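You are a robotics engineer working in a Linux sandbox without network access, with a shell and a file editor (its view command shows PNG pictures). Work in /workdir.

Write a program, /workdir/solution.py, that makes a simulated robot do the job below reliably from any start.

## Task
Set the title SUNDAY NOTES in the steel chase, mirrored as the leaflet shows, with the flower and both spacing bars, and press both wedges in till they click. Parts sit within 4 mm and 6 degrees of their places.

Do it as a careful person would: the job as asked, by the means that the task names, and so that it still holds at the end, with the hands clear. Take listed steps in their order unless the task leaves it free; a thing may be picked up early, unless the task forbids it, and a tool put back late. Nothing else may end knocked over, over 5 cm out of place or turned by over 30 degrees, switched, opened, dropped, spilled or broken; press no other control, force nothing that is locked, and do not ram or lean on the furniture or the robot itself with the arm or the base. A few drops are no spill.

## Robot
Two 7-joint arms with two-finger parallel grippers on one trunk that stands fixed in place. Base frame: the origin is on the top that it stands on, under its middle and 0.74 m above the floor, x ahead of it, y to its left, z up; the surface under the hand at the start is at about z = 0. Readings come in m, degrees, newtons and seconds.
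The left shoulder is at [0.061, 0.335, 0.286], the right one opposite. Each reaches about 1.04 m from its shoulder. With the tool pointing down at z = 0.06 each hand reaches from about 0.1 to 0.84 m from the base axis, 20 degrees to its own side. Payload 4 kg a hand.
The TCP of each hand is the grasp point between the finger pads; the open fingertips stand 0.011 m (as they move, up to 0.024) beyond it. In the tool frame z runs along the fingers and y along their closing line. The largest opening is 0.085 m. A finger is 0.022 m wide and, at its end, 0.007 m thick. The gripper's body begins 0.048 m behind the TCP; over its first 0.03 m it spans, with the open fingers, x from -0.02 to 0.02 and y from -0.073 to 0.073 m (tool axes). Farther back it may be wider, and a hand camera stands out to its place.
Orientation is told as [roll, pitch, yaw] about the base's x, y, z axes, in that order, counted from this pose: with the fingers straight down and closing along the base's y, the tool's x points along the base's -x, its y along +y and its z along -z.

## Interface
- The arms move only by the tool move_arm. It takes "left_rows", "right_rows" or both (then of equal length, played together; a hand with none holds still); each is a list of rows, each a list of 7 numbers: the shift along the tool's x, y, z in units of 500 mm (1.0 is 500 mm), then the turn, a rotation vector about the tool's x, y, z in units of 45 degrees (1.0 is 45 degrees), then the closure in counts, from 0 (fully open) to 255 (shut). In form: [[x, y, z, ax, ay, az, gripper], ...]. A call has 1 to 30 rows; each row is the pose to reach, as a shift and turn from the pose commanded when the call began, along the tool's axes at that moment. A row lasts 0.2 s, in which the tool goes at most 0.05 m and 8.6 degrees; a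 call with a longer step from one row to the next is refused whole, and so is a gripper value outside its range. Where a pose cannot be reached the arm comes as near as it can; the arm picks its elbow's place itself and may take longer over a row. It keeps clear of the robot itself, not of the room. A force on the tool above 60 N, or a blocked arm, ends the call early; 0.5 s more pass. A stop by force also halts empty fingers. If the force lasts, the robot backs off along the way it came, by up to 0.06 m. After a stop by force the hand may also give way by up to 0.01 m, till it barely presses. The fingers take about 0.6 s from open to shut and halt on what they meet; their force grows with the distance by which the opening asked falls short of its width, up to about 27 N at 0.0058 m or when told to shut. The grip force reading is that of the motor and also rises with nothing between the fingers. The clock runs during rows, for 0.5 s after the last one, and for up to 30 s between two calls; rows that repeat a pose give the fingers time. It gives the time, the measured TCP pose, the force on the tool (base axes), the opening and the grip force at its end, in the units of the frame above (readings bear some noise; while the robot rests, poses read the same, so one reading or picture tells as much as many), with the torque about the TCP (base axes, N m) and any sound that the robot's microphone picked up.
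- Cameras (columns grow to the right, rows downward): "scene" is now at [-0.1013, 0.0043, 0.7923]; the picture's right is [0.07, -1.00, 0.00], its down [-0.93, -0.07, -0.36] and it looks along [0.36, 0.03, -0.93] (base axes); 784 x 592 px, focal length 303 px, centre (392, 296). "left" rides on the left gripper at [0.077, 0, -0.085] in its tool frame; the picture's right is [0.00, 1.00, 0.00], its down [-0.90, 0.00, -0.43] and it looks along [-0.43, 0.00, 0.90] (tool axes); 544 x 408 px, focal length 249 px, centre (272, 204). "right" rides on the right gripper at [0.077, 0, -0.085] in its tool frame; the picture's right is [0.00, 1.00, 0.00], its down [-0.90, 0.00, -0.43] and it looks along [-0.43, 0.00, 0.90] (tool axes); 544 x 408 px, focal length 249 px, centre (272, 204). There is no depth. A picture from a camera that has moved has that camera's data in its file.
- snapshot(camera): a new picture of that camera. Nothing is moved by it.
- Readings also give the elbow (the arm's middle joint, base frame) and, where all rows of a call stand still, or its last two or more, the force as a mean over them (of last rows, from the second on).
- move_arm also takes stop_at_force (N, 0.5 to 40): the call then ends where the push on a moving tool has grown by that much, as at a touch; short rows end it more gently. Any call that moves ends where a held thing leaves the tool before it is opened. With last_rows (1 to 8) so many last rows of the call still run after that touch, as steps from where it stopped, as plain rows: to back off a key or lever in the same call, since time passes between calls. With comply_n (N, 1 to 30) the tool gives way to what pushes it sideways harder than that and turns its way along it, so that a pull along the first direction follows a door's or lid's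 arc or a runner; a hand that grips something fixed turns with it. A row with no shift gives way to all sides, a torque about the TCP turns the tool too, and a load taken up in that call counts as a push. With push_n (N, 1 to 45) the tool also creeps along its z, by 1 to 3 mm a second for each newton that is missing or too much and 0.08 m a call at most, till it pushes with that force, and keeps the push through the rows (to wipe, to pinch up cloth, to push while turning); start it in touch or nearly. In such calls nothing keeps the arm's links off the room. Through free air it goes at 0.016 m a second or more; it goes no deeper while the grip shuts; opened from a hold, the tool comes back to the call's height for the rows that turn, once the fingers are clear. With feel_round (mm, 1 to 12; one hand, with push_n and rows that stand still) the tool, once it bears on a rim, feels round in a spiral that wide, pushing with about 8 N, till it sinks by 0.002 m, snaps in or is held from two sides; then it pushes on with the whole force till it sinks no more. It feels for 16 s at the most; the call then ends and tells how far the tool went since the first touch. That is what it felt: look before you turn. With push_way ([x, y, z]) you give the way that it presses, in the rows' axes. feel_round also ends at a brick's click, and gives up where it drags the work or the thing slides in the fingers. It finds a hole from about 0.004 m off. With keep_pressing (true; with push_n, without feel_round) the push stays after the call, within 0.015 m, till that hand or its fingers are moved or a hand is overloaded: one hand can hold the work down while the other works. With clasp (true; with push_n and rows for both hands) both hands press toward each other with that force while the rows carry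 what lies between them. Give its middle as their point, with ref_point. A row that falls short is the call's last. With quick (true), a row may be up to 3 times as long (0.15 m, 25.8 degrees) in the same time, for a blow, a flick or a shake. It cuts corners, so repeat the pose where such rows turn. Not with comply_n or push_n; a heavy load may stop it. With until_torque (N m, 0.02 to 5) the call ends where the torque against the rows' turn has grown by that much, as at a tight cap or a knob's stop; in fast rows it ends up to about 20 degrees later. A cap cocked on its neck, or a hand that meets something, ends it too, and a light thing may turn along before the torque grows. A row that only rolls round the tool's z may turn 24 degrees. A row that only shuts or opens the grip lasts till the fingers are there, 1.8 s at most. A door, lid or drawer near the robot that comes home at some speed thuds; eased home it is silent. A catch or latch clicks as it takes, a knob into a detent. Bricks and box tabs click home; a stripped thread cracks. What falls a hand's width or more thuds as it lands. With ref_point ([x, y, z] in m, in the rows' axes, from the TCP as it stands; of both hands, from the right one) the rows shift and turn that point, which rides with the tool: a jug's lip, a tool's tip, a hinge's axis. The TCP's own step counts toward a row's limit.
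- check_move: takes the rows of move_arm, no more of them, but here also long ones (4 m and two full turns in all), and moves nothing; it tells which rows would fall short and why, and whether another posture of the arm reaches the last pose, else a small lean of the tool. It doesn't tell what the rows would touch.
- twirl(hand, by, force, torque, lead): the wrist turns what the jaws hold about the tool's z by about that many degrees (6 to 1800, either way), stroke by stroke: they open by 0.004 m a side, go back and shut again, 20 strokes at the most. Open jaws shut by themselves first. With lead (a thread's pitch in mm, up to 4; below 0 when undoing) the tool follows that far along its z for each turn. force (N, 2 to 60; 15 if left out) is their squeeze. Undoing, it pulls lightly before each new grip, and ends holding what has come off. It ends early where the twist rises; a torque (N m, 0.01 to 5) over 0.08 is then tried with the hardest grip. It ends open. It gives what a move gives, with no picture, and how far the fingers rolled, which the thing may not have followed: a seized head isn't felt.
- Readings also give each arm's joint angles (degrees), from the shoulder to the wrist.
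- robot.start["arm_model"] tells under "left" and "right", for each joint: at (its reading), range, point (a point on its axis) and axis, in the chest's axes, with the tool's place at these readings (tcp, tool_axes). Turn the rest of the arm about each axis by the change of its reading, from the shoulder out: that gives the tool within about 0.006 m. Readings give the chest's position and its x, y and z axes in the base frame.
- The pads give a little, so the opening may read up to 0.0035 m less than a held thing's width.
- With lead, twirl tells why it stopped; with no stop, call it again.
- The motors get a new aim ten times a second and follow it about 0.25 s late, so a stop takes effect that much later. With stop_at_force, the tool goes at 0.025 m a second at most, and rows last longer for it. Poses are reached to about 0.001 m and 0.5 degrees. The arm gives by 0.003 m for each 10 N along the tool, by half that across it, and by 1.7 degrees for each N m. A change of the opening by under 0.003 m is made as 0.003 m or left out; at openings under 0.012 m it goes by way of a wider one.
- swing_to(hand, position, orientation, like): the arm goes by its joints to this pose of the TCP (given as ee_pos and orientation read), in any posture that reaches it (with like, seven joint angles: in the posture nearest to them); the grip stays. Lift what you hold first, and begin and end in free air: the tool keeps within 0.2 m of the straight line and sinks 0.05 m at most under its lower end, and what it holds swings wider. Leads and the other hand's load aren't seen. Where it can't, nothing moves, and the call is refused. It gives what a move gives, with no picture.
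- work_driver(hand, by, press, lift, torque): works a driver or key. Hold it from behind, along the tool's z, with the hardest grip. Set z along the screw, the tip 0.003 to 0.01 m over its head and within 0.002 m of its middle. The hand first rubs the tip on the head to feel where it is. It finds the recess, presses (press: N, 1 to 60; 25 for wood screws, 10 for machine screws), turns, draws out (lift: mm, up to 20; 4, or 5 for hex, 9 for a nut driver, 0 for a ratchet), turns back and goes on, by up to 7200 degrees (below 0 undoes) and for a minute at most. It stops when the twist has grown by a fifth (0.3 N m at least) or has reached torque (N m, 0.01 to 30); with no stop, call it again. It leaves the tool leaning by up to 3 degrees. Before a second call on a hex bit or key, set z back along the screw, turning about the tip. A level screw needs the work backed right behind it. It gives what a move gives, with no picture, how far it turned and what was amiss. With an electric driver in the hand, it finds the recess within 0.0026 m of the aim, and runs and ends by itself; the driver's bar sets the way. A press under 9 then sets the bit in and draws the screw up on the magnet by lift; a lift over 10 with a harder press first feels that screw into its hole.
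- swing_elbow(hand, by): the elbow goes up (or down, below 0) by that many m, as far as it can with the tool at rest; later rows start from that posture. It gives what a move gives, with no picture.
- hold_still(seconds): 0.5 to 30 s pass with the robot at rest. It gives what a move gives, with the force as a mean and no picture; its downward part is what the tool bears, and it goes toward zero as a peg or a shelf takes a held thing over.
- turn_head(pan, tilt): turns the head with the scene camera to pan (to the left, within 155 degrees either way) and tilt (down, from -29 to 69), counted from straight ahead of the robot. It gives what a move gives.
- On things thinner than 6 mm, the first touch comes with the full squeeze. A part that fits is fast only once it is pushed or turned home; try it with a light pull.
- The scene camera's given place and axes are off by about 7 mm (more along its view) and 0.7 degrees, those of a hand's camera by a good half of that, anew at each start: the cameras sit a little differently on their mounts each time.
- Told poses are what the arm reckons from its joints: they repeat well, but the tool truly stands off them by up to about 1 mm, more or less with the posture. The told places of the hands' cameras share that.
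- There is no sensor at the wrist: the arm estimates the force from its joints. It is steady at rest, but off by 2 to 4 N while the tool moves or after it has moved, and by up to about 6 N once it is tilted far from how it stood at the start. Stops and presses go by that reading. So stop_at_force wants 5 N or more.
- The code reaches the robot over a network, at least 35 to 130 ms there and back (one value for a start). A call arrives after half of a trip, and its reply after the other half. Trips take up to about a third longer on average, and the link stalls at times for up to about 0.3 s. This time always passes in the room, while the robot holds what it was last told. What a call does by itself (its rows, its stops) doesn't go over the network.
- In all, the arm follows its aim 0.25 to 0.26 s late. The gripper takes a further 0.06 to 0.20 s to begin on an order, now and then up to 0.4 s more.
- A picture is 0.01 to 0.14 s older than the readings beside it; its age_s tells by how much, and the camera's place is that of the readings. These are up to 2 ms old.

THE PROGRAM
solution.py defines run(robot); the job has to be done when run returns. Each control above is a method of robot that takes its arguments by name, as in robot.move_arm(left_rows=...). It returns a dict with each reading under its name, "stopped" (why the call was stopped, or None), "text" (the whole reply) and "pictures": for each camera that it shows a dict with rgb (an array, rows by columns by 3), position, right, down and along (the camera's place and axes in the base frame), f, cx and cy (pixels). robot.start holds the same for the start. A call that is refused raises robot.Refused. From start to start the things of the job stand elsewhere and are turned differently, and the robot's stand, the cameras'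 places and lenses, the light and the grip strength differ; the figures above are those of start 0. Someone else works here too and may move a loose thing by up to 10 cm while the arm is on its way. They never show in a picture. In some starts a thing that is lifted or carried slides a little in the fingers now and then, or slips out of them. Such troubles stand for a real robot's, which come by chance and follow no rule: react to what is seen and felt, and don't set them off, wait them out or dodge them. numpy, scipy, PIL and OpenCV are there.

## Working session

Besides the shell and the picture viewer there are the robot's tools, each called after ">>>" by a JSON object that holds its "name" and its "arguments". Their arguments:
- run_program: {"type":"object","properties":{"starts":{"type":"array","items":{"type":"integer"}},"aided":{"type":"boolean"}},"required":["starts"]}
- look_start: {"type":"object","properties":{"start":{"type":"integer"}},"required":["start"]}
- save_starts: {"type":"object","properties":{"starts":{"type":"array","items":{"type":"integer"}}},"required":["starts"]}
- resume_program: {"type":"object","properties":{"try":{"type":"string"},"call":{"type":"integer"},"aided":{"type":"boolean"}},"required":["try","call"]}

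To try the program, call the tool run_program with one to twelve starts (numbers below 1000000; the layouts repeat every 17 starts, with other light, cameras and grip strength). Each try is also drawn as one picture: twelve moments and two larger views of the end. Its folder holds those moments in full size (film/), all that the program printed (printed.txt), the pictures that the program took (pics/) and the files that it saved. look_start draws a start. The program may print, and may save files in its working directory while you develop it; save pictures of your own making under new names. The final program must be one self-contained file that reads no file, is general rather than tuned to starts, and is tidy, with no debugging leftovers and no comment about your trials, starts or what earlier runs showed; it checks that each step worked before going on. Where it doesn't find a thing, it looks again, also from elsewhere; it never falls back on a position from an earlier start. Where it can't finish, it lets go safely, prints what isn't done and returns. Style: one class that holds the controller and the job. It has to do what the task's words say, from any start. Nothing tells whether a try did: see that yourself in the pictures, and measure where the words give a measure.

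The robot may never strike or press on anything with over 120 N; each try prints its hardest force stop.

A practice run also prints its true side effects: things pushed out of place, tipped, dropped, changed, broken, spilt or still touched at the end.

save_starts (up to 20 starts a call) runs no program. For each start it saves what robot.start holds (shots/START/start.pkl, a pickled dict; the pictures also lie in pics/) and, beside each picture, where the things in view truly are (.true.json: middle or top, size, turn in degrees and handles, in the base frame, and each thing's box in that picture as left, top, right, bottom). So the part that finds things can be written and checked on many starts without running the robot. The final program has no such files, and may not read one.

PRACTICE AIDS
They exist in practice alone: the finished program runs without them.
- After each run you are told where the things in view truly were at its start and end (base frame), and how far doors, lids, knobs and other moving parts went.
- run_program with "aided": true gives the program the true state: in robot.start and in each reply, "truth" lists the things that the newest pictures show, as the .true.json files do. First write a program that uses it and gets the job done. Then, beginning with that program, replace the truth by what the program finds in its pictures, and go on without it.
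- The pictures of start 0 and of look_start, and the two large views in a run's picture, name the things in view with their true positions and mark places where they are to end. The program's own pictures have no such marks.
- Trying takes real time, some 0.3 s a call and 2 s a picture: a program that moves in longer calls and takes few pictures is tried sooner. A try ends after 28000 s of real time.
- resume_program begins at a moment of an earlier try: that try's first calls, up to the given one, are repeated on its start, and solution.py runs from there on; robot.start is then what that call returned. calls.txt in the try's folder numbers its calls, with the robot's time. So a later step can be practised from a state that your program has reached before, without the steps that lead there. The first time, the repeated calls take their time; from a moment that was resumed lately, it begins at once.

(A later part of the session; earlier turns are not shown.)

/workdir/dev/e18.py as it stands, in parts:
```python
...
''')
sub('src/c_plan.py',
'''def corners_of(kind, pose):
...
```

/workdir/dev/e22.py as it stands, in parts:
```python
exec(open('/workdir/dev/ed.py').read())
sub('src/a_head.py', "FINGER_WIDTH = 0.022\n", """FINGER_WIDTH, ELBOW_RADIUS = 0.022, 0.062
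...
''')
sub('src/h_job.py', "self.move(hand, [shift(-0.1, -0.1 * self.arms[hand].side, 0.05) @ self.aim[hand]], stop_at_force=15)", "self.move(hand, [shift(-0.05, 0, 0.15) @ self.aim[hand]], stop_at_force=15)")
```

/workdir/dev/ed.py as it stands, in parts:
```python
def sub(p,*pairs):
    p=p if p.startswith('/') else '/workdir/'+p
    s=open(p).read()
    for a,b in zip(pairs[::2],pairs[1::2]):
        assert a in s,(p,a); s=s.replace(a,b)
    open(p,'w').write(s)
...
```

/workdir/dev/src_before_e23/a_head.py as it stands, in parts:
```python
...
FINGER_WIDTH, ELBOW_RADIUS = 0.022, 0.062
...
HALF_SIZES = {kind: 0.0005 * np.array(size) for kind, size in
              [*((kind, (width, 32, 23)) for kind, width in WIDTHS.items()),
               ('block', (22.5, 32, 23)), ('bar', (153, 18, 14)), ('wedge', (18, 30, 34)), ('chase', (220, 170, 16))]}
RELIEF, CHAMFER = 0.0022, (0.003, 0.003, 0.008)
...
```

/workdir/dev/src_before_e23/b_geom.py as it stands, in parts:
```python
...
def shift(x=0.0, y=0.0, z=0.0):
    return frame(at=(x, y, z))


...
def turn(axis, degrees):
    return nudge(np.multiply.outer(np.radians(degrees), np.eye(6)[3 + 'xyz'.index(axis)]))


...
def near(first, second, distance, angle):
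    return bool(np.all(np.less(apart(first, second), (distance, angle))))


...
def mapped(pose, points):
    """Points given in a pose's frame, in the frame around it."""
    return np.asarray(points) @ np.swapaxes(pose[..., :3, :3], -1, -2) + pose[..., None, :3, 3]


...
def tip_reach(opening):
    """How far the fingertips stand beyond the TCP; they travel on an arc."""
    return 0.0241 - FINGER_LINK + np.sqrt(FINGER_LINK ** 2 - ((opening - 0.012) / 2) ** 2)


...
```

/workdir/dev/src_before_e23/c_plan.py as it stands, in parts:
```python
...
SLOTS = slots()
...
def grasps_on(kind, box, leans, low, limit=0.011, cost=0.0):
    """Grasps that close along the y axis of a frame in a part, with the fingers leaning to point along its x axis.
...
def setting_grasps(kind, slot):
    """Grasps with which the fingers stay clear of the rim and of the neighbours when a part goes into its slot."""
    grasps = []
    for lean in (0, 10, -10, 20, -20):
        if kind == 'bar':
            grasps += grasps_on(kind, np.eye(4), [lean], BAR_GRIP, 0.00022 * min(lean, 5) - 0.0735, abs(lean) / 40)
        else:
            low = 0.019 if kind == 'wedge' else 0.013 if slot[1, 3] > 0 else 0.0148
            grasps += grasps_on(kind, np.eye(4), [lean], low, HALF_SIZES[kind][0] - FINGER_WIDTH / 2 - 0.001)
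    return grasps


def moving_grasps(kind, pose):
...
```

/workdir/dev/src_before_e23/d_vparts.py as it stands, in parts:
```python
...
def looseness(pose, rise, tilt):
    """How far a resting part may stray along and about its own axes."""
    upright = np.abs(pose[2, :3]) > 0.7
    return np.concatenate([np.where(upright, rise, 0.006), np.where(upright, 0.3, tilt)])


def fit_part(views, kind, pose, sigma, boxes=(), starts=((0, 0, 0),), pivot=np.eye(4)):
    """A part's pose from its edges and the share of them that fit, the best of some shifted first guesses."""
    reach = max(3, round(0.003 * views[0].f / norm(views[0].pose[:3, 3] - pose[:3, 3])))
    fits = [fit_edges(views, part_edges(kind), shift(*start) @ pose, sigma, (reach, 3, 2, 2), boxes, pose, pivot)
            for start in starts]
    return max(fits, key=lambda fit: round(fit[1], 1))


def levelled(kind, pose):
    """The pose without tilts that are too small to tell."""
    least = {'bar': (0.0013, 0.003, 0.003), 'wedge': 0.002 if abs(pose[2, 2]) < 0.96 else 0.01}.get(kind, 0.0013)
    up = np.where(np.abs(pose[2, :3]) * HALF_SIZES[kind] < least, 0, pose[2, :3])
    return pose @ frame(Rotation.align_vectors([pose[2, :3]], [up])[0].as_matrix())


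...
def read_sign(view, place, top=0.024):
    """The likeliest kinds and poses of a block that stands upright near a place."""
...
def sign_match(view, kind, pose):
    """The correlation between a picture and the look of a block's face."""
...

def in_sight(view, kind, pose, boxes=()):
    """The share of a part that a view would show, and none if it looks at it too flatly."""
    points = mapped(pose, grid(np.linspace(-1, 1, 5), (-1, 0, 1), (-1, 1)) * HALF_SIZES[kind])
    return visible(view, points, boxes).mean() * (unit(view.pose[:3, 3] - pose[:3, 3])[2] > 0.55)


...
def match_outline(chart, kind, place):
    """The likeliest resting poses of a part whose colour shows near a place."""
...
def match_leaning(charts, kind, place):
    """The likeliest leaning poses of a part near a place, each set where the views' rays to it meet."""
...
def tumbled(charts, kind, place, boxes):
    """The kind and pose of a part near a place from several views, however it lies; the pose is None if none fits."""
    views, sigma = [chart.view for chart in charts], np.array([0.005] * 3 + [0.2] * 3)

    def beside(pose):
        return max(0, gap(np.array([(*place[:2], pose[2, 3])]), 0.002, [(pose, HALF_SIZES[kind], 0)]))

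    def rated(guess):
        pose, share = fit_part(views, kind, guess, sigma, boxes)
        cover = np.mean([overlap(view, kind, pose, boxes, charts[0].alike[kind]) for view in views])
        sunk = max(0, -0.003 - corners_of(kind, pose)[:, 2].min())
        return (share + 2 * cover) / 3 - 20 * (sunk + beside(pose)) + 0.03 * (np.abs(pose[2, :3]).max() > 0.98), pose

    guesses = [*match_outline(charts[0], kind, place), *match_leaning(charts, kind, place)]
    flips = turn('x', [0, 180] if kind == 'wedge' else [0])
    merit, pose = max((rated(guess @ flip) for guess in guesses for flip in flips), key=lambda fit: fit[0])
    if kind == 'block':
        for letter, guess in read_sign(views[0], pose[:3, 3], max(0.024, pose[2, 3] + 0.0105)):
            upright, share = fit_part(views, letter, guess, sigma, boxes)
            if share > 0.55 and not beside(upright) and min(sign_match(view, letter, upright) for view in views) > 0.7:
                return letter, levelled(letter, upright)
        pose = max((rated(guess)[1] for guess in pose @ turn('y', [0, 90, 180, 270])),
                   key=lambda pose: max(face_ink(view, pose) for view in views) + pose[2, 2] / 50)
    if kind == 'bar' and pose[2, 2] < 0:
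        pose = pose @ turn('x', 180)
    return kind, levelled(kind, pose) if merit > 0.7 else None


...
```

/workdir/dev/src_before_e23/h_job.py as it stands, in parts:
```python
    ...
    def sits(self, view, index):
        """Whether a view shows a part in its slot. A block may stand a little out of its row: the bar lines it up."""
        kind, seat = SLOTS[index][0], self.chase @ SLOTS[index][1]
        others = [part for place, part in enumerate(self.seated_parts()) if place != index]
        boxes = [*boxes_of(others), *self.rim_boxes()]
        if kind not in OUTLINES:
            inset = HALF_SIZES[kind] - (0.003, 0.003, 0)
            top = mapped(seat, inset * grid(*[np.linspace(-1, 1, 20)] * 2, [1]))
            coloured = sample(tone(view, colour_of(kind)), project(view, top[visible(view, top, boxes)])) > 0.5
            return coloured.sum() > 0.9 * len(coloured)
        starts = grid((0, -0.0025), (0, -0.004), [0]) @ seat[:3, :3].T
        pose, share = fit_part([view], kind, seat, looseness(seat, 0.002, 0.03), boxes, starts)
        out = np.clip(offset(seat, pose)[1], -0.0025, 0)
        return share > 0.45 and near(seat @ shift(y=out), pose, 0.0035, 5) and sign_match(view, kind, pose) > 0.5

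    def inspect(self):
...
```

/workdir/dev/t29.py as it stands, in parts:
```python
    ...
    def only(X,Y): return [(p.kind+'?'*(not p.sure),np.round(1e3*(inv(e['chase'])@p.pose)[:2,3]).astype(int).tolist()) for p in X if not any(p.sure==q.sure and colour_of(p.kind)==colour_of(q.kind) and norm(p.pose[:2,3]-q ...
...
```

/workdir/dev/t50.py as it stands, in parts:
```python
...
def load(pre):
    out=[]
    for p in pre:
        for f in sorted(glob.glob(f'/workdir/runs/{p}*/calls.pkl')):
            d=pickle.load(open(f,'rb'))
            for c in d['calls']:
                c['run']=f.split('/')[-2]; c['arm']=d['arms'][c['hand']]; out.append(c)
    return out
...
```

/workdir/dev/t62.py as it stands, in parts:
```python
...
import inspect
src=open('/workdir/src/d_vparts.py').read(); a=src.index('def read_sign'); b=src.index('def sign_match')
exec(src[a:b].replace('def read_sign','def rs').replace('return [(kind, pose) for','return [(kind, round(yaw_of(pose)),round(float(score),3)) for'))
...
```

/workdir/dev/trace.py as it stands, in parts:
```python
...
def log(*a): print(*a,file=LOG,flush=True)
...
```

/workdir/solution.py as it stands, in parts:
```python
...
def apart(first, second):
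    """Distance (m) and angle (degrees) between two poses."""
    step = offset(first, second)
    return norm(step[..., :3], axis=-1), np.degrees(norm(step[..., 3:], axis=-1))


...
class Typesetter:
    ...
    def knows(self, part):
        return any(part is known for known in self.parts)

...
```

```bash
cd /workdir && cat src/f_see.py && cat dev/t63.py dev/t67.py
```

```text
    # ------------------------------------------------------------ looking

    def view(self, camera, picture=None):
        """A new picture, with the camera's true place, what of the robot hides it, and colours against the table's."""
        if picture is None:
            self.call('snapshot', camera=camera)
            picture = self.state['pictures'][camera]
        view = make_view(picture)
        view.camera = camera
        self.lenses[camera] = {'f': view.f, 'centre': view.centre, 'size': view.size}
        if camera == 'scene':
            view.cover = [*self.trunk_boxes()[:-1], *self.arm_boxes('left'), *self.arm_boxes('right')]
        else:
            view.tool = view.pose @ inv(CAMERA_MOUNT)
            self.camera_offsets[camera].append(self.tool(camera)[:3, 3] - view.tool[:3, 3])
            view.tool[:3, 3] += np.mean(self.camera_offsets[camera], 0)
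            if camera not in self.mounts:
                self.mounts[camera] = camera_mount(view)[0]
            view.pose = view.tool @ self.mounts[camera]
            opening = self.load[camera].width if self.load[camera] else self.state[camera + '_grip_width']
            view.cover = [*self.trunk_boxes(), *gripper_boxes(view.tool, opening)]
        if camera not in self.colours:
            self.colours[camera] = table_colour(view, *self.table_points())
        view.logs, view.tones = view.logs - self.colours[camera], {}
        return view

    def table_points(self, spacing=0.015):
        """Points on the table and what may hide them; till the chase is found, points right before the robot."""
        if self.chase is None:
            return grid(np.arange(0, 0.55, spacing), np.arange(-0.3, 0.3, spacing), [0]), []
        axes = [np.arange(low + spacing, high, spacing) for low, high in zip(*TABLE)]
        return mapped(self.chase, grid(*axes, [0])), self.room_boxes()

    def scan(self, picture=None):
        """Finds the chase and the leaflet with the head's camera, which turns to either side if need be."""
        ahead, tilt = self.robot.start['head pan, tilt']
        for pan in (ahead, ahead + 30, ahead - 30):
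            if abs(self.state['head pan, tilt'][0] - pan) > 1:
                self.call('turn_head', pan=pan, tilt=tilt)
            self.overview, picture = self.view('scene', picture), None
            chase = find_chase(self.overview)
            if chase is not None:
                leaflet, share = find_leaflet(self.overview, chase)
                self.chase = self.scene_chase = chase
                self.leaflet = leaflet if share > 0.3 or self.leaflet is None else self.leaflet
                return True
        return False

    def sight_chase(self, hand):
        """Looks at the whole chase with a hand, whose own errors then go into its idea of where the chase is."""
        for distances in ((0.22, 0.26, 0.3), (0.28, 0.34), (0.2,)):
            view = self.look_at('chase', self.chase @ shift(z=RIM / 2), distances, [hand])
            found = view and find_chase(view)
            if found is not None and near(found, self.chase, 0.06, 10):
                self.chase = self.chases[hand] = self.fit_chase(view, found, 0.004)
                return view
        return None

    def fit_chase(self, view, pose, lengthwise, boxes=()):
        """The chase's pose in a view, near a given one; `lengthwise` tells how far it may stray along x."""
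        sigma = np.array([lengthwise, 0.002, 0.0003, 0.002, 0.002, 0.004])
        pose, share = fit_edges([view], chase_edges, pose, sigma, (4, 3, 2, 2), [*self.part_boxes(), *boxes])
        if share < 0.15:
            raise RuntimeError('the chase does not show where it should')
        return frame(at=pose[:3, 3]) @ turn('z', yaw_of(pose))

    def notice(self, view):
        """Brings the list of loose parts up to date with a picture."""
        boxes = self.room_boxes()
        seated, old = self.seated_parts(), list(self.parts)
        found = [new for new in find_parts(view, self.chase, boxes, seated)
                 if not any(new.kind == part.kind and apart(new.pose, part.pose)[0] < 0.01 for part in seated)]
        for new in sorted(found, key=lambda part: not part.sure):
            alike = [part for part in (old if new.sure else self.parts) if colour_of(part.kind) == colour_of(new.kind)]
            twin = min(alike, key=lambda part: distance_to(part, new), default=None)
            if twin is None or distance_to(twin, new) > (0.004 if new.sure and twin.sure
                                                        and twin.quality < ALL_ROUND else 0.022):
                self.parts.append(Record(**vars(new), looks=0, fails=0))
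                continue
            old = [part for part in old if part is not twin]
            hard_to_tell = twin.kind == ('wedge' if abs(twin.pose[2, 2]) > 0.7 else 'bar')
            if twin.sure and hard_to_tell and 'merit' in vars(new):
                same = judged(view, twin.kind, twin.pose, boxes)
                new = same if same.fits and same.merit > new.merit - 0.35 else new
            if (new.sure, 1.25 * new.quality) >= (twin.sure, twin.quality):
                vars(twin).update(vars(new))
        for part in old:
            poses = [shift(*step) @ part.pose for step in grid(*[(-0.012, 0.012)] * 2, [0])]
            if min(in_sight(view, part.kind, pose, boxes) for pose in poses) < 0.9:
                continue
            if view.f / norm(view.pose[:3, 3] - part.pose[:3, 3]) > LEAST_SCALE:
                same = judged(view, part.kind, part.pose, [*boxes, *boxes_of(seated), *self.rim_boxes()])
                if same.fits and part.kind != 'block':
                    part.pose, part.sure = same.pose, True
                else:
                    self.forget(part)
            elif part.sure and in_sight(view, part.kind, part.pose, [*boxes, *boxes_of([*found, *seated])]) > 0.9:
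                self.forget(part)

    def knows(self, part):
        return any(part is known for known in self.parts)

    def forget(self, part):
        self.parts = [known for known in self.parts if known is not part]

    def look_at(self, kind, pose, distances=(0.17, 0.22), hands=HANDS):
        """Brings a hand's camera over a thing, as straight above it as may be. Returns the view, or None."""
        yaw, lean, slant, distance = grid(range(0, 360, 30), (0, 15, -15, 30, -30, 45, 60), (8, 22, 33), distances).T
        sight = distance[:, None] * np.c_[-np.sin(np.radians(slant)), 0 * slant, np.cos(np.radians(slant))]
        tools = frame(at=pose[:3, 3]) @ turn('z', yaw) @ FINGERS_DOWN @ turn('y', lean) \
            @ frame(at=-CAMERA_MOUNT[:3, 3] - sight)
        costs = ((lean - slant) / 25) ** 2 + np.abs(lean) / 60 + 8 * distance + slant / 60
        choices = []
        for hand in hands:
            clear = self.hand_gap(hand, tools, shape_of(FULL_OPENING)) > 0.012
            fine = (index for index in np.argsort(costs) if clear[index] and len(self.free_postures(hand, tools[index]))
                    and self.would_show(hand, tools[index], kind, pose))
            choices += [(costs[index] + self.toil(hand, tools[index]), hand, index) for index in islice(fine, 30)]
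        for _, hand, index in sorted(choices)[:10]:
            self.opening[hand] = FULL_OPENING
            if self.travel(hand, tools[index]):
                return self.view(hand)
        return None

    def would_show(self, hand, tool, kind, pose):
        """Whether a hand's camera would show all of a thing from a tool pose."""
        view = Record(pose=tool @ CAMERA_MOUNT, **self.lenses[hand], cover=gripper_boxes(tool, FULL_OPENING))
        boxes = [*self.trunk_boxes(), *self.room_boxes()]
        return all(in_sight(view, kind, shift(*step) @ pose, boxes) > 0.9 for step in grid(*[(-0.008, 0.008)] * 2, [0]))

    def examine(self, part):
        """Takes a close look at a part, and more from other sides if it may not simply stand on the table."""
        part.looks += 1
        distances = ((0.17, 0.22), (0.2, 0.26), (0.15,))[part.looks % 3 - 1]
        view = self.look_at(part.kind, part.pose, distances) or self.look_at('block', part.pose)
        if view:
            self.notice(view)
            if self.knows(part) and (self.suspect(part) if part.sure else part.looks > 1):
                self.puzzle_out(part, view)

    def in_the_way(self, part):
        """Whether a loose part lies in or on the chase, or right beside it."""
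        return gap(corners_of(part.kind, part.pose), 0, [(self.chase, (*OUTSIDE, 1), 0)]) < 0.008

    def suspect(self, part):
        """Whether one view is too little to go by for a part."""
        return part.quality < ALL_ROUND and (part.fails or self.in_the_way(part) or not face_up(part))

    def puzzle_out(self, part, view):
        """Finds a part's pose from views all round it, however it leans and whatever it lies on."""
        hand, views, pivot = view.camera, [view], shift(*part.pose[:3, 3])
        start = inv(pivot) @ self.aim[hand]
        for azimuth in turn('z', yaw_of(start) + np.array([0, 120, 240])):
            for tool in pivot @ azimuth @ turn('x', [20, 12]) @ inv(azimuth) @ start:
                if self.would_show(hand, tool, 'block', part.pose) and self.sweep_to(hand, tool):
                    views.append(self.view(hand))
                    break
        known = [*self.seated_parts(), *(each for each in self.parts if each.sure and each is not part)]
        charts = [make_chart(view, self.chase, self.room_boxes(), known) for view in views]
        if len(charts) > 1:
            kind, pose = tumbled(charts, part.kind if part.kind in RESTING_SIDES else 'block', part.pose[:3, 3],
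                                 [*boxes_of(known), *self.rim_boxes()])
            if pose is not None:
                vars(part).update(kind=kind, pose=pose, sure=True, quality=ALL_ROUND)

    def survey(self):
        """Looks over the table with the head, both arms being out of the way."""
        for hand in HANDS:
            self.park(hand)
        view = self.view('scene')
        view.pose = self.chase @ inv(self.scene_chase) @ view.pose
        self.notice(view)
        return view

    def comb(self):
        """Looks over the whole table with the hands' cameras, one place at a time, the least seen first."""
        places = mapped(self.chase, grid(np.arange(-0.6, 0.61, 0.15), np.arange(-0.28, 0.36, 0.12), [0.01]))
        while len(places):
            hidden = ~visible(self.overview, places, self.room_boxes())
            place = places[(norm(places - self.chase[:3, 3], axis=1) - 0.3 * hidden).argmin()]
            view = self.look_at('block', shift(*place), (0.26, 0.3))
            left = norm(places - place, axis=1) > 0.01
            if view:
                self.notice(view)
                left &= np.array([in_sight(view, 'bar', shift(*spot)) < 1 for spot in places])
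                yield
            places = places[left]
exec(open('/workdir/dev/replay.py').read().split("if __name__")[0])
import re
def both(views,pose,boxes):
    out=[]
    for g in (pose,pose@turn('z',180)):
        p,s=fit_part(views,'N',g,looseness(g,0.002,0.03),boxes)
        out.append((np.mean([sign_match(v,'N',p) for v in views]),s))
    return np.array(out)
R=[]
for f in sorted(glob.glob('/workdir/runs/0[2-5]*/trace.txt')):
    run=f.split('/')[-2]; key=run.replace('_start',':')
    if int(run[:3])<26: continue
    L=open(f).read().splitlines()
    for i,l in enumerate(L):
        try:
            m=re.search(r'v(\d+) sits N True',l)
            if m:
                v=loadview(key,int(m[1])); e=v.e; k,slot=SLOTS[e['seated']]
                if k!='N': continue
                seat=e['chase']@slot; boxes=boxes_of([Record(kind=k,pose=e['chase']@s) for k,s in SLOTS[:e['seated']]])
                p,s=fit_part([v],'N',seat,looseness(seat,0.002,0.03),boxes,grid((0,-0.0025),(0,-0.004),[0])@seat[:3,:3].T)
                R.append(('sits',key,int(m[1]),both([v],p,boxes)))
            m=re.search(r'taken True v(\d+)',l)
            if m and [x for x in L[max(0,i-6):i] if ' take ' in x][-1].split()[2]=='N':
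                n=int(m[1]); vs=[loadview(key,n-1),loadview(key,n)]; e=vs[1].e
                at=np.array(re.search(r'\[(.*?)\]',l)[1].split(),float)*1e-3
                part=min(e['parts'],key=lambda p:norm(p.pose[:3,3]-at))
                if part.kind!='N' or not face_up(part): continue
                p,s=settled(vs,'N',frame(part.pose[:3,:3],at),[])
                R.append(('take',key,n,both(vs,p,[])))
            m=re.search(r'inspect v(\d+) (\d+)',l)
            if m:
                v=loadview(key,int(m[1])); e=v.e
                for idx in (2,7):
                    if idx<e['seated']:
                        seat=e['chase']@SLOTS[idx][1]; boxes=boxes_of([Record(kind=k,pose=e['chase']@s) for j,(k,s) in enumerate(SLOTS[:e['seated']]) if j!=idx])
                        p,s=fit_part([v],'N',seat,looseness(seat,0.002,0.03),boxes,grid((0,-0.0025),(0,-0.004),[0])@seat[:3,:3].T)
                        if s>0.45 and sign_match(v,'N',p)>0.5: R.append(('inspect',key,int(m[1]),both([v],p,boxes)))
        except Exception as x: print('ERR',run,l[:40],repr(x)[:80])
pickle.dump(R,open('/tmp/nflip.pkl','wb'))
for t in ('take','sits','inspect'):
    a=np.array([r[3] for r in R if r[0]==t]); d=a[:,0]-a[:,1]; m=d[:,0]+d[:,1]/4
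    print(t,len(a),'match',np.percentile(d[:,0],[0,1,5,50,100]),'share',np.percentile(d[:,1],[0,1,5,50,100]),'merit',np.percentile(m,[0,1,5,50,100]))
    print('  worst',[(r[1],r[2],r[3].round(2).tolist()) for r in sorted([r for r in R if r[0]==t],key=lambda r:(r[3][0]-r[3][1])@(1,.25))[:4]])
exec(open('/workdir/dev/lib.py').read())
import re
R=[]
def overhang(kind,lp,w=0.032):
    pts=mapped(inv(lp),np.array([(x,0,tip_reach(w)-z) for x in (-.011,.011) for z in np.arange(0,0.02,0.0005)]))
    pts=pts[pts[:,2]<HALF_SIZES[kind][2]-RELIEF]
    return pts[:,0].max()-HALF_SIZES[kind][0]
for f in sorted(glob.glob('/workdir/runs/0[2-5]*/trace.txt')):
    run=f.split('/')[-2]
    if int(run[:3])<26: continue
    L=open(f).read().splitlines()
    for i,l in enumerate(L):
        m=re.search(r'v(\d+) load moved \[(.*?)\] \[(.*?)\]',l)
        if not m: continue
        e=pickle.load(open(f.replace('trace.txt','v%03d.pkl'%int(m[1])),'rb')); load=e['load'][e['camera']]
        if load.kind not in OUTLINES or e['seated'] in (0,7): continue
        d=np.array(m[2].split(),float); a=np.array(m[3].split(),float); lp=load.pose@nudge(np.r_[d*1e-3,np.radians(a)])
        lean=np.degrees(np.arcsin(inv(load.pose)[0,2]))
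        nxt=' '.join(L[i+1:i+6]); ok='sits %s True'%load.kind in nxt
        R.append((1e3*overhang(load.kind,lp),1e3*overhang(load.kind,load.pose),lean,d[0],ok,load.kind,run,e['seated']))
A=np.array([r[:5] for r in R],float); print(len(A),'shift x',np.percentile(A[:,3],[0,1,5,50,95,99,100]))
for le in (-20,-10,0,10,20):
    s=A[np.abs(A[:,2]-le)<4]; print(le,len(s),'planned',np.percentile(s[:,1],[0,50,100]),'actual',np.percentile(s[:,0],[50,90,99,100]),'bad',(s[:,4]==0).sum())
for lo,hi in ((-9,-1),(-1,0),(0,.5),(.5,1),(1,1.5),(1.5,9)):
    s=A[(A[:,0]>lo)&(A[:,0]<=hi)]; print(lo,hi,len(s),(s[:,4]==0).sum())
print([(round(r[0],1),round(r[2]),r[5],r[6]) for r in R if not r[4]])
```

```bash
cd /workdir && cat src/a_headglyphs.py | cut -c1-130 && python - <<'E'
import pickle,numpy as np,cv2
g=pickle.load(open('dev/glyphimg.pkl','rb'))
print(type(g), {k:(type(v),getattr(v,'shape',None)) for k,v in g.items()} if isinstance(g,dict) else len(g))
E
ls shots | head -3; ls shots/200 shots/200/pics; python -c "
import json;d=json.load(open('/workdir/shots/200/pics/000_scene.true.json'));print(json.dumps(d)[:2500])"
```

```text
# Outlines of the raised signs as seen from above, in tenths of a millimetre; holes follow after a slash.
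OUTLINES = {
    'S': '4,132 -18,130 -45,117 -68,87 -79,86 -79,77 -79,38 -74,35 -29,35 -26,62 -9,76 11,75 21,64 24,52 16,38 -45,14 '
         '-60,-2 -70,-19 -76,-42 -75,-73 -63,-102 -44,-120 -24,-129 -4,-132 18,-130 45,-117 68,-87 79,-86 79,-77 '
         '79,-38 74,-35 29,-35 26,-62 9,-76 -11,-75 -21,-64 -24,-52 -16,-38 45,-14 60,2 70,19 76,42 75,73 63,102 '
         '44,120 24,129',
    'U': '-97,132 -101,126 -101,83 -83,80 -83,-35 -77,-66 -66,-91 -48,-114 -21,-130 12,-132 36,-123 59,-104 76,-69 '
         '83,-35 83,80 101,83 101,129 92,132 18,131 14,128 15,86 17,81 32,81 35,74 35,-40 27,-63 12,-73 -5,-76 -26,-66 '
         '-35,-40 -35,74 -32,81 -17,81 -15,86 -14,128 -18,131',
    'N': '109,130 68,131 43,130 -38,-23 -44,11 -44,80 -25,83 -25,126 -30,131 -108,131 -108,83 -93,79 -91,74 -91,-131 '
         '-44,-131 21,-9 39,20 43,14 43,-78 26,-82 26,-131 108,-131 108,-84 91,-81 91,79 109,83',
    'D': '-27,124 -60,98 -76,74 -90,43 -96,-11 -83,-63 -62,-95 -41,-114 -19,-127 8,-132 90,-132 94,-128 94,-90 92,-82 '
         '81,-81 77,-77 76,15 77,79 94,83 94,128 90,132 7,132 / 12,80 23,78 29,69 29,-70 19,-82 -14,-71 -26,-60 '
         '-37,-40 -45,-8 -42,23 -30,57 -15,70',
    'A': '-28,131 -35,108 -84,-73 -88,-80 -101,-83 -102,-127 -98,-131 -19,-131 -20,-81 -39,-79 -32,-50 -29,-47 31,-47 '
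         '39,-79 20,-81 19,-131 98,-131 102,-127 101,-83 88,-80 84,-73 30,126 27,131 / -3,53 6,48 14,25 17,0 -18,-1 '
         '-13,28',
    'Y': '-103,131 -103,83 -84,80 -25,-21 -25,-80 -49,-81 -49,-131 49,-131 49,-81 25,-80 25,-21 84,79 103,82 103,131 '
         '10,132 6,126 4,86 21,74 3,34 -3,33 -22,74 -4,86 -6,126 -10,132',
    'O': '-12,131 -30,126 -53,114 -81,82 -98,35 -101,-19 -90,-63 -70,-95 -50,-115 -30,-126 -12,-131 12,-131 30,-126 '
         '53,-114 81,-82 98,-35 101,19 90,63 70,95 50,115 30,126 12,131 / -3,77 14,74 31,63 46,39 53,10 51,-25 38,-53 '
         '22,-70 3,-77 -14,-74 -31,-63 -46,-39 -53,-10 -51,25 -38,53 -22,70',
    'T': '-99,131 -97,49 -48,49 -47,80 -31,80 -26,75 -24,-81 -47,-83 -47,-132 47,-132 47,-83 24,-81 26,75 31,80 47,80 '
         '48,49 97,49 99,131',
    'E': '-85,132 -87,38 -38,38 -35,75 -33,77 5,79 14,74 14,28 -28,26 -28,-20 -25,-26 14,-27 14,-72 7,-79 -33,-77 '
         '-35,-75 -38,-38 -87,-38 -85,-132 84,-132 86,-126 86,-80 64,-78 64,78 85,80 87,132',
    '*': '-56,102 -66,94 -72,78 -65,36 -95,28 -110,18 -117,4 -114,-13 -98,-27 -65,-37 -72,-78 -66,-94 -56,-102 '
         '-42,-105 -26,-98 0,-74 26,-98 42,-105 56,-102 66,-94 72,-78 65,-36 95,-28 110,-18 117,-4 114,13 98,27 65,37 '
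         '72,78 66,94 56,102 42,105 26,98 0,74 -26,98 -42,105',
}
<class 'dict'> {'S': (<class 'numpy.ndarray'>, (400, 340, 3)), 'U': (<class 'numpy.ndarray'>, (400, 340, 3)), 'N': (<class 'numpy.ndarray'>, (400, 340, 3)), 'D': (<class 'numpy.ndarray'>, (400, 340, 3)), 'A': (<class 'numpy.ndarray'>, (400, 340, 3)), 'Y': (<class 'numpy.ndarray'>, (400, 340, 3)), 'O': (<class 'numpy.ndarray'>, (400, 340, 3)), 'T': (<class 'numpy.ndarray'>, (400, 340, 3)), 'E': (<class 'numpy.ndarray'>, (400, 340, 3)), '*': (<class 'numpy.ndarray'>, (400, 340, 3))}
0
1
10
shots/200:
pics
start.pkl

shots/200/pics:
000_left.json
000_left.png
000_left.true.json
000_right.json
000_right.png
000_right.true.json
000_scene.json
000_scene.png
000_scene.true.json
{"time_s": 0.0, "things": [{"name": "letter s block", "centre": [0.497, 0.116, 0.012], "size": [0.019, 0.032, 0.023], "yaw": 99.0, "tilt": 0, "foot_top_z": [0.0, 0.023], "box": [385, 182, 392, 196]}, {"name": "letter u block", "centre": [0.136, 0.181, 0.012], "size": [0.023, 0.032, 0.023], "yaw": 37.0, "tilt": 0, "foot_top_z": [0.0, 0.023], "box": [329, 300, 346, 316]}, {"name": "letter n block", "centre": [0.198, 0.179, 0.012], "size": [0.025, 0.032, 0.023], "yaw": 81.0, "tilt": 0, "foot_top_z": [0.0, 0.023], "box": [337, 276, 351, 293]}, {"name": "letter d block", "centre": [0.454, 0.279, 0.012], "size": [0.022, 0.032, 0.023], "yaw": -62.0, "tilt": 0, "foot_top_z": [0.0, 0.023], "box": [322, 187, 334, 202]}, {"name": "letter a block", "centre": [0.408, 0.21, 0.012], "size": [0.023, 0.032, 0.023], "yaw": 75.0, "tilt": 0, "foot_top_z": [0.0, 0.023], "box": [342, 203, 356, 220]}, {"name": "letter y block", "centre": [0.11, 0.041, 0.012], "size": [0.023, 0.032, 0.023], "yaw": -57.0, "tilt": 0, "foot_top_z": [0.0, 0.023], "box": [386, 318, 401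, 336]}, {"name": "spacing bar", "centre": [0.433, 0.414, 0.007], "size": [0.153, 0.018, 0.014], "yaw": -95.0, "tilt": 0, "foot_top_z": [0.0, 0.014], "box": [251, 186, 307, 205]}, {"name": "letter n block", "centre": [0.226, 0.52, 0.017], "size": [0.025, 0.032, 0.023], "yaw": -110.0, "tilt": 0, "foot_top_z": [0.005, 0.028], "box": [207, 246, 224, 254]}, {"name": "letter o block", "centre": [0.166, 0.098, 0.012], "size": [0.023, 0.032, 0.023], "yaw": 46.0, "tilt": 0, "foot_top_z": [0.0, 0.023], "box": [366, 293, 382, 310]}, {"name": "letter t block", "centre": [0.527, -0.125, 0.012], "size": [0.022, 0.032, 0.023], "yaw": -139.0, "tilt": 0, "foot_top_z": [0.0, 0.023], "box": [469, 184, 484, 199]}, {"name": "letter s block", "centre": [0.512, 0.416, 0.012], "size": [0.019, 0.032, 0.023], "yaw": 120.0, "tilt": 0, "foot_top_z": [0.0, 0.023], "box": [280, 164, 291, 179]}, {"name": "flower block", "centre": [0.4, -0.296, 0.012], "size": [0.026, 0.032, 0.023], "yaw": -107.0, "tilt": 0, "foot_top_z": [0.0, 0.023], "box": [531, 232, 547, 249]}, {"name": "spacing bar", "centre": [0.437, -0.115, 0.007], "size": [0.153, 0.018, 0.014], "yaw": -90.0, "tilt": 0, "foot_top_z": [0.0, 0.014], "box": [441, 212, 500, 227]}, {"name": "locking wedge", "centre": [0.485, 0.193, 0.009], "size": [0.018, 0.03, 0.034], "yaw": -62.0, "tilt": 90, "foot_top_z": [0.0, 0.018], "box": [353, 183, 368, 198]}, {"name": "locking wedge", "centre": [0.481, 0.0,
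```

```bash
cd /workdir && cat dev/glyphs.py | head -60; cat dev/glyphs2.py | head -60; python - <<'E'
import pickle,numpy as np,cv2
g=pickle.load(open('dev/glyphimg.pkl','rb'))
rows=[]
for k in 'SNO*':
    a=g[k].astype(float); 
    a=(a-a.min())/(a.max()-a.min())*255
    b=a[::-1,::-1]
    rows.append(np.vstack([a,b,np.clip(128+2*(a-b),0,255)]))
cv2.imwrite('dev/m2.png',cv2.resize(np.uint8(np.hstack(rows))[...,::-1],None,fx=.7,fy=.7))
E
```

```text
exec(open('/workdir/dev/lib.py').read())
L=[x for r in ('011_start9','011_start12','012_start11','012_start0') for x in pickle.load(open(f'runs/{r}/log.pkl','rb'))]
RES=0.0001; NX,NY=340,400
P=grid((np.arange(NY)[::-1]-NY/2+.5)*RES,(np.arange(NX)-NX/2+.5)*RES,[0])[:,[1,0,2]].reshape(NY,NX,3)
out={}; rows=[]
for k in WIDTHS:
    ims=[]
    for x in L:
        t=x['truth']
        if x['kind']!=k or t['tilt']!=0: continue
        v=make_view(x['pic']); v.pose=x['pose']
        T=shift(*t['centre'][:2],t['foot_top_z'][1])@turn('z',t['yaw'])
        d=v.pose[:3,3]-T[:3,3]; ang=np.degrees(np.arccos(d[2]/norm(d)))
        if ang>15 or norm(d)>0.125: continue
        px=project(v,mapped(T,P)).astype(np.float32)
        im=cv2.remap(x['pic']['rgb'].astype(np.float32),px[...,0],px[...,1],cv2.INTER_CUBIC)/np.exp(x['colour']).astype(np.float32)
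        if im[100:300,80:260,1].std()<0.08: continue
        ims.append(im/np.percentile(im[60:340,90:250,1],90))
    ref=ims[0]
    for it in range(3):
        al=[];Ws=[]
        mask=np.zeros((NY,NX),np.uint8); w=WIDTHS[k]*5; mask[45:355,170-w+5:170+w-5]=1
        for im in ims:
            W=np.eye(2,3,dtype=np.float32)
            try: cc,W=cv2.findTransformECC(ref[...,1].copy(),im[...,1].copy(),W,cv2.MOTION_AFFINE if it else cv2.MOTION_EUCLIDEAN,(3,60,1e-5),mask,5)
            except cv2.error: continue
            if cc>0.85: Ws.append(np.r_[W,[[0,0,1]]]); al.append(im)
        M=np.linalg.inv(np.mean(Ws,0))
        ref=np.mean([cv2.warpAffine(im,(W@M)[:2],(NX,NY),flags=cv2.INTER_LINEAR|cv2.WARP_INVERSE_MAP,borderMode=1) for im,W in zip(al,Ws)],0)
    print(k,len(ims),len(al)); out[k]=ref; rows.append(np.clip(ref[...,::-1]*170,0,255).astype(np.uint8))
pickle.dump(out,open('dev/glyphimg.pkl','wb'))
for r,k in zip(rows,WIDTHS):
    w=WIDTHS[k]*5; cv2.rectangle(r,(170-w,40),(170+w,360),(0,255,0),1)
cv2.imwrite('dev/m1.png',np.vstack([np.hstack(rows[:5]),np.hstack(rows[5:])]))
import pickle, numpy as np, cv2, textwrap
G=pickle.load(open('dev/glyphimg.pkl','rb'))
from scipy.ndimage import shift as sh, maximum_filter, gaussian_filter
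lines=[]; ims=[]
W={'S': 19, 'U': 23, 'N': 25, 'D': 22, 'A': 23, 'Y': 23, 'O': 23, 'T': 22, 'E': 20, '*': 26}
for k,im in G.items():
    im=gaussian_filter(im,(1,1,0))
    g=im[...,1] if k=='*' else im[...,0]
    dark=np.percentile(g[100:300,110:230],15); loc=gaussian_filter(maximum_filter(g,17),3)
    f=(g-dark)/np.maximum(loc-dark,0.25)
    def comp(f):
        m=(f<0.5).astype(np.uint8); w=W[k]*5-5; m[:,:170-w]=0; m[:,170+w:]=0; m[:55]=0; m[348:]=0
        n,l,st,_=cv2.connectedComponentsWithStats(m); i=1+st[1:,4].argmax(); return (l==i).astype(np.uint8),st[i]
    m,st=comp(f); cx,cy=st[0]+(st[2]-1)/2,st[1]+(st[3]-1)/2
    f=sh(f,(199.5-cy,169.5-cx),order=1,mode='nearest')
    if k in 'SO*': f=(f+f[::-1,::-1])/2
    if k in 'UAYTO*': f=(f+f[:,::-1])/2
    if k in 'DE': f=(f+f[::-1])/2
    m,st=comp(f)
    cs,h=cv2.findContours(cv2.resize(m,None,fx=3,fy=3,interpolation=cv2.INTER_NEAREST),cv2.RETR_CCOMP,cv2.CHAIN_APPROX_NONE)
    loops=[]; vis=np.clip(G[k][...,::-1]*0+f[...,None]*200,0,255).astype(np.uint8).copy()
    for c,hh in zip(cs,h[0]):
        if cv2.contourArea(c)<2000: continue
        c=c[:,0].astype(float); a=cv2.approxPolyDP(c.astype(np.float32),9.0 if k in 'NAYTE' else 7.5,True)[:,0]
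        idx=[int(np.argmin(np.linalg.norm(c-p,axis=1))) for p in a]; Ls=[]
        for i,j in zip(idx,idx[1:]+idx[:1]):
            seg=np.roll(c,-i,0)[:(j-i)%len(c)+1]; n=len(seg); seg=seg[n//6:n-n//6]
            v=cv2.fitLine(seg.astype(np.float32),cv2.DIST_L2,0,0.01,0.01)[:,0]; Ls.append((v[2:],v[:2]))
        pts=[]
        for (p,u),(q,v),o in zip(Ls[-1:]+Ls[:-1],Ls,a):
            A=np.array([[u[1],-u[0]],[v[1],-v[0]]]); b=np.array([A[0]@p,A[1]@q])
            pts.append(np.linalg.solve(A.T@A+0.01*np.eye(2),A.T@b+0.01*o))
        p=(np.array(pts)-1)/3; cv2.polylines(vis,[np.round(p).astype(np.int32)],True,(0,0,255))
        P=np.c_[p[:,0]-169.5,199.5-p[:,1]]
        area=0.5*np.sum(P[:,0]*np.roll(P[:,1],-1)-P[:,1]*np.roll(P[:,0],-1))
        if (area>0)!=(hh[3]<0): P=P[::-1]
        loops.append(' '.join('%d,%d'%tuple(np.round(q)) for q in P))
    print(k,st[2:4],[len(l.split()) for l in loops]); ims.append(vis)
    t=textwrap.wrap(' / '.join(loops),108)
    lines.append("    '%s': "%k+"\n         ".join("'%s%s'"%(x,' ' if i<len(t)-1 else '') for i,x in enumerate(t))+',')
open('src/a_headglyphs.py','w').write("\n# Outlines of the raised signs as seen from above, in tenths of a millimetre; holes follow after a slash.\nOUTLINES = {\n"+'\n'.join(lines)+"\n}\n")
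cv2.imwrite('dev/m1.png',np.vstack([np.hstack(ims[:5]),np.hstack(ims[5:])]))
```

View /workdir/dev/m2.png

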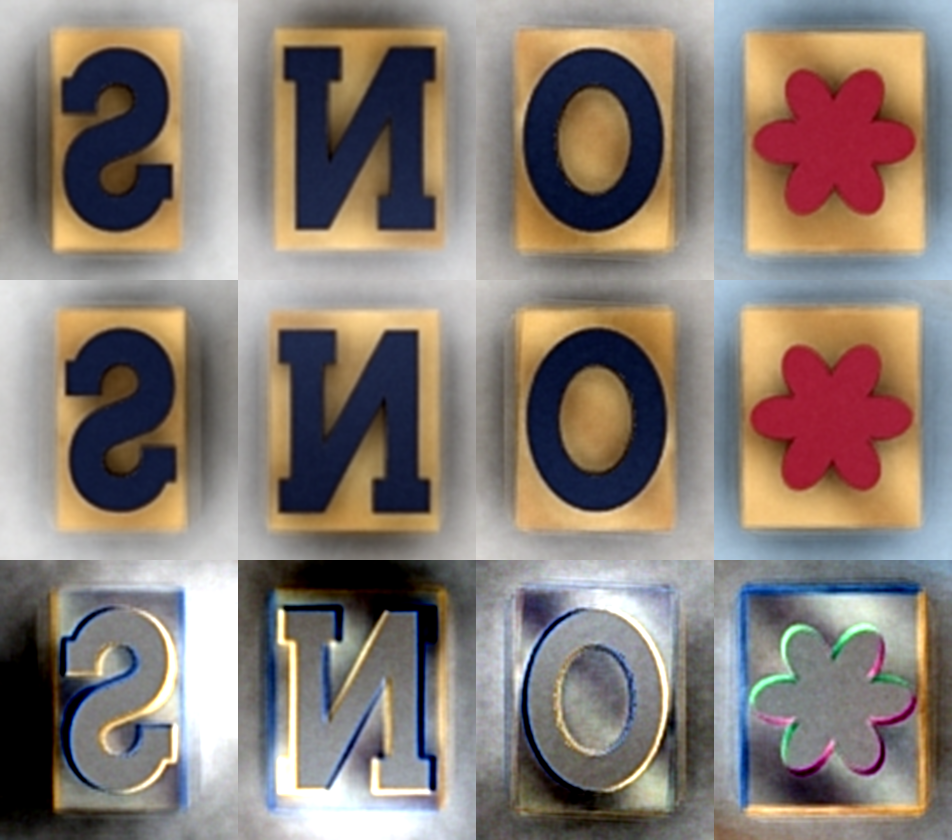

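```bash
cd /workdir && cat > dev/e23.py <<'E'
exec(open('/workdir/dev/ed.py').read())
sub('src/d_vparts.py',
'''    guesses = [*match_outline(charts[0], kind, place), *match_leaning(charts, kind, place)]
''','''    def read(letter, guess):
        pose, share = fit_part(views, letter, guess, sigma, boxes)
        matches = [sign_match(view, letter, pose) for view in views]
        return (share > 0.55 and min(matches) > 0.7 and not beside(pose)) * (np.mean(matches) + share / 4), letter, pose

    guesses = [*match_outline(charts[0], kind, place), *match_leaning(charts, kind, place)]
''',
'''        for letter, guess in read_sign(views[0], pose[:3, 3], max(0.024, pose[2, 3] + 0.0105)):
            upright, share = fit_part(views, letter, guess, sigma, boxes)
            if share > 0.55 and not beside(upright) and min(sign_match(view, letter, upright) for view in views) > 0.7:
                return letter, levelled(letter, upright)
''','''        signs = [read(*guess) for guess in read_sign(views[0], pose[:3, 3], max(0.024, pose[2, 3] + 0.0105))]
        match, letter, upright = max(signs, key=lambda sign: sign[0], default=(0, None, None))
        if match:
            return letter, levelled(letter, upright)
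''',
'''def in_sight(view, kind, pose, boxes=()):
''','''def upside_down(view, kind, pose, boxes):
    """Whether a block's sign fits a picture better with a half turn; an N differs by one serif only."""
    fits = [fit_part([view], kind, guess, looseness(guess, 0.002, 0.03), boxes) for guess in pose @ turn('z', [0, 180])]
    merit, rival = (sign_match(view, kind, fit) + share / 4 for fit, share in fits)
    return rival > merit + 0.008


def in_sight(view, kind, pose, boxes=()):
''')
sub('src/h_job.py',
'''        return share > 0.45 and near(seat @ shift(y=out), pose, 0.0035, 5) and sign_match(view, kind, pose) > 0.5
''','''        return share > 0.45 and near(seat @ shift(y=out), pose, 0.0035, 5) and sign_match(view, kind, pose) > 0.5 \\
            and not (kind == 'N' and upside_down(view, kind, pose, boxes))
''')
sub('src/c_plan.py',
'''        else:
            low = 0.019 if kind == 'wedge' else 0.013 if slot[1, 3] > 0 else 0.0148
            grasps += grasps_on(kind, np.eye(4), [lean], low, HALF_SIZES[kind][0] - FINGER_WIDTH / 2 - 0.001)
''','''        else:
            low = 0.019 if kind == 'wedge' else 0.013 if slot[1, 3] > 0 else 0.0148
            room = 0.001 if kind == 'wedge' else 0.002 - 0.00015 * min(lean, 0)
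            grasps += grasps_on(kind, np.eye(4), [lean], low, HALF_SIZES[kind][0] - FINGER_WIDTH / 2 - room)
''')
E
python dev/e23.py && cat dev/calls.py && python dev/build.py dev/trace.py dev/calls.py && awk 'length>120' src/* | head; cat > dev/t68.py <<'E'
exec(open('/workdir/dev/lib.py').read())
def ext(kind,lp,w=0.032):
    pts=mapped(inv(lp),np.array([(x,0,tip_reach(w)-z) for x in (-.011,.011) for z in np.arange(0,0.02,0.0005)]))
    pts=pts[pts[:,2]<HALF_SIZES[kind][2]-RELIEF]
    return 1e3*(pts[:,0].max()-HALF_SIZES[kind][0]), 1e3*(-pts[:,0].min()-HALF_SIZES[kind][0])
for k in 'SEDUN*':
    print(k,[tuple(np.round(ext(k,inv(g.pose)),1).tolist()) for g in setting_grasps(k,SLOTS[8][1])[::2]])
E
python dev/t68.py; cat dev/lib.py | head -20
```

```text
class Dev2(Dev):
    calls=[]
    def call(self,name,**k):
        before={h:(self.joints(h),self.aim[h].copy()) for h in HANDS}; keys=set(self.state)
        r=super().call(name,**k)
        if name in ('move_arm','swing_to','swing_elbow'):
            h=k.get('hand') or [x for x in HANDS if x+'_rows' in k][0]
            new=[x for x in self.state if x not in keys and ('lean' in x or 'hardest' in x)]
            self.calls.append(dict(t=self.state['time_s'],name=name,hand=h,k=k,j0=before[h][0],aim=before[h][1],j1=self.joints(h),elbow=self.state[h+'_elbow'],stopped=r,new=new,chase=self.chase,leaflet=self.leaflet,reach=self.out_of_reach))
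            if new: log(self.t(),'   !',new)
        if self.state['time_s']>TMAX: self.mishaps=MOST_MISHAPS
        return r
    def work(self):
        try: super().work()
        finally: pickle.dump(dict(calls=self.calls,arms=self.arms),open('calls.pkl','wb'))
DEV=Dev2
TMAX=1e9
2196 lines
S [(-2.0, 5.0), (-2.2, 5.9), (-2.6, 6.3), (-23.3, 6.4), (-3.6, -13.3)]
E [(-2.0, 4.0), (-2.2, 4.9), (-2.6, 5.3), (-23.3, 5.4), (-3.6, -14.3)]
D [(-2.0, 2.0), (-2.2, 2.9), (-2.6, 3.3), (-23.3, 3.4), (-3.6, -16.3)]
U [(-2.0, 1.0), (-2.2, 1.9), (-2.6, 2.3), (-23.3, 2.4), (-3.6, -17.3)]
N [(-2.0, -1.0), (-2.2, -0.1), (-2.6, 0.3), (-23.3, 0.4), (-3.9, -19.1)]
* [(-2.0, -2.0), (-2.2, -1.1), (-3.0, -0.3), (-23.3, -0.6), (-4.4, -19.6)]
import pickle, json, glob, sys, time
for f in sorted(glob.glob('/workdir/src/[a-d]_*.py')): exec(compile(open(f).read(),f,'exec'))
np.set_printoptions(suppress=True,linewidth=170,precision=4)
def shot(s): return pickle.load(open(f'/workdir/shots/{s}/start.pkl','rb'))
def draw(im,view,pts,col=(0,255,0),sc=1):
    for p in project(view,pts): cv2.circle(im,tuple(np.round((p+0.5)*sc-0.5).astype(int).tolist()),1 if sc>1 else 0,col,-1)
```

```bash
cd /workdir && time python dev/t67.py
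```

```text
906 shift x [-2.5   -1.695 -1.2    0.1    1.2    1.795  2.6  ]
-20 68 planned [-5.2587 -1.8399 -0.2988] actual [-1.9268 -0.708   0.0339  0.1702] bad 0
-10 76 planned [-3.4558 -1.0462  0.3516] actual [-0.9321  0.4194  1.4819  2.1454] bad 2
0 679 planned [-4.1556 -1.0879  1.148 ] actual [-1.0874 -0.106   0.6403  1.7787] bad 8
10 45 planned [-1.8832 -1.141  -0.2643] actual [-1.2422 -0.4112  1.2966  1.4925] bad 0
20 38 planned [-23.0664 -22.2016  -0.3405] actual [-22.3695  -2.4796  -1.3121  -1.2169] bad 0
-9 -1 486 5
-1 0 321 1
0 0.5 48 0
0.5 1 12 0
1 1.5 4 2
1.5 9 3 2
[(np.float64(1.1), 0, 'O', '026_start39'), (np.float64(1.8), 0, 'O', '030_start58'), (np.float64(-2.4), 0, 'Y', '034_start61'), (np.float64(-2.0), 0, 'Y', '034_start61'), (np.float64(-1.9), 0, 'E', '034_start63'), (np.float64(1.3), -10, 'E', '034_start66'), (np.float64(2.1), -10, 'E', '041_start76'), (np.float64(-2.7), 0, 'U', '047_start141'), (np.float64(-0.6), 0, 'A', '047_start141'), (np.float64(-2.9), 0, 'Y', '047_start141')]
real	0m1.237s
user	0m0.966s
sys	0m0.185s
```

```bash
cd /workdir && python - <<'E'
exec(open('/workdir/dev/ed.py').read())
sub('src/c_plan.py',
'''    for lean in (0, 10, -10, 20, -20):
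        if kind == 'bar':
''','''    for lean, room in ((0, 0.002), (10, 0.002), (-10, 0.003), (20, 0.001), (-20, 0.002)):
        if kind == 'bar':
''',
'''        else:
            low = 0.019 if kind == 'wedge' else 0.013 if slot[1, 3] > 0 else 0.0148
            room = 0.001 if kind == 'wedge' else 0.002 - 0.00015 * min(lean, 0)
''','''        else:
            low, room = (0.019, 0.001) if kind == 'wedge' else (0.013 if slot[1, 3] > 0 else 0.0148, room)
''')
E
sed -n '/^def setting_grasps/,/^def moving/p' src/c_plan.py
cat > dev/flipn.py <<'E'
class Dev3(DEV):
    flipped=0
    def take(self,part,hold):
        r=super().take(part,hold)
        return r
    def options(self,part,due):
        if part.kind=='N' and due and self.flipped<1 and self.seated==FLIP_AT:
            self.flipped+=1; part.pose=part.pose@turn('z',180); self.lie=part; log('FLIPPING N')
        return super().options(part,due)
    lie=None
    def notice(self,view):
        p=self.lie; before=p and p.pose.copy()
        super().notice(view)
        if p is not None and self.knows(p) and apart(before,p.pose)[1]>90: p.pose=p.pose@turn('z',180)
    def set_part(self,hand):
        self.lie=None
        return super().set_part(hand)
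DEV=Dev3
FLIP_AT=2
E
python dev/build.py dev/trace.py dev/calls.py dev/flipn.py; grep -n "^def run\|^DEV" solution.py
```

```text
def setting_grasps(kind, slot):
    """Grasps with which the fingers stay clear of the rim and of the neighbours when a part goes into its slot."""
    grasps = []
    for lean, room in ((0, 0.002), (10, 0.002), (-10, 0.003), (20, 0.001), (-20, 0.002)):
        if kind == 'bar':
            grasps += grasps_on(kind, np.eye(4), [lean], BAR_GRIP, 0.00022 * min(lean, 5) - 0.0735, abs(lean) / 40)
        else:
            low, room = (0.019, 0.001) if kind == 'wedge' else (0.013 if slot[1, 3] > 0 else 0.0148, room)
            grasps += grasps_on(kind, np.eye(4), [lean], low, HALF_SIZES[kind][0] - FINGER_WIDTH / 2 - room)
    return grasps


def moving_grasps(kind, pose):
2216 lines
2164:DEV=Dev
2165:def run(robot):
2194:DEV=Dev2
2215:DEV=Dev3
```

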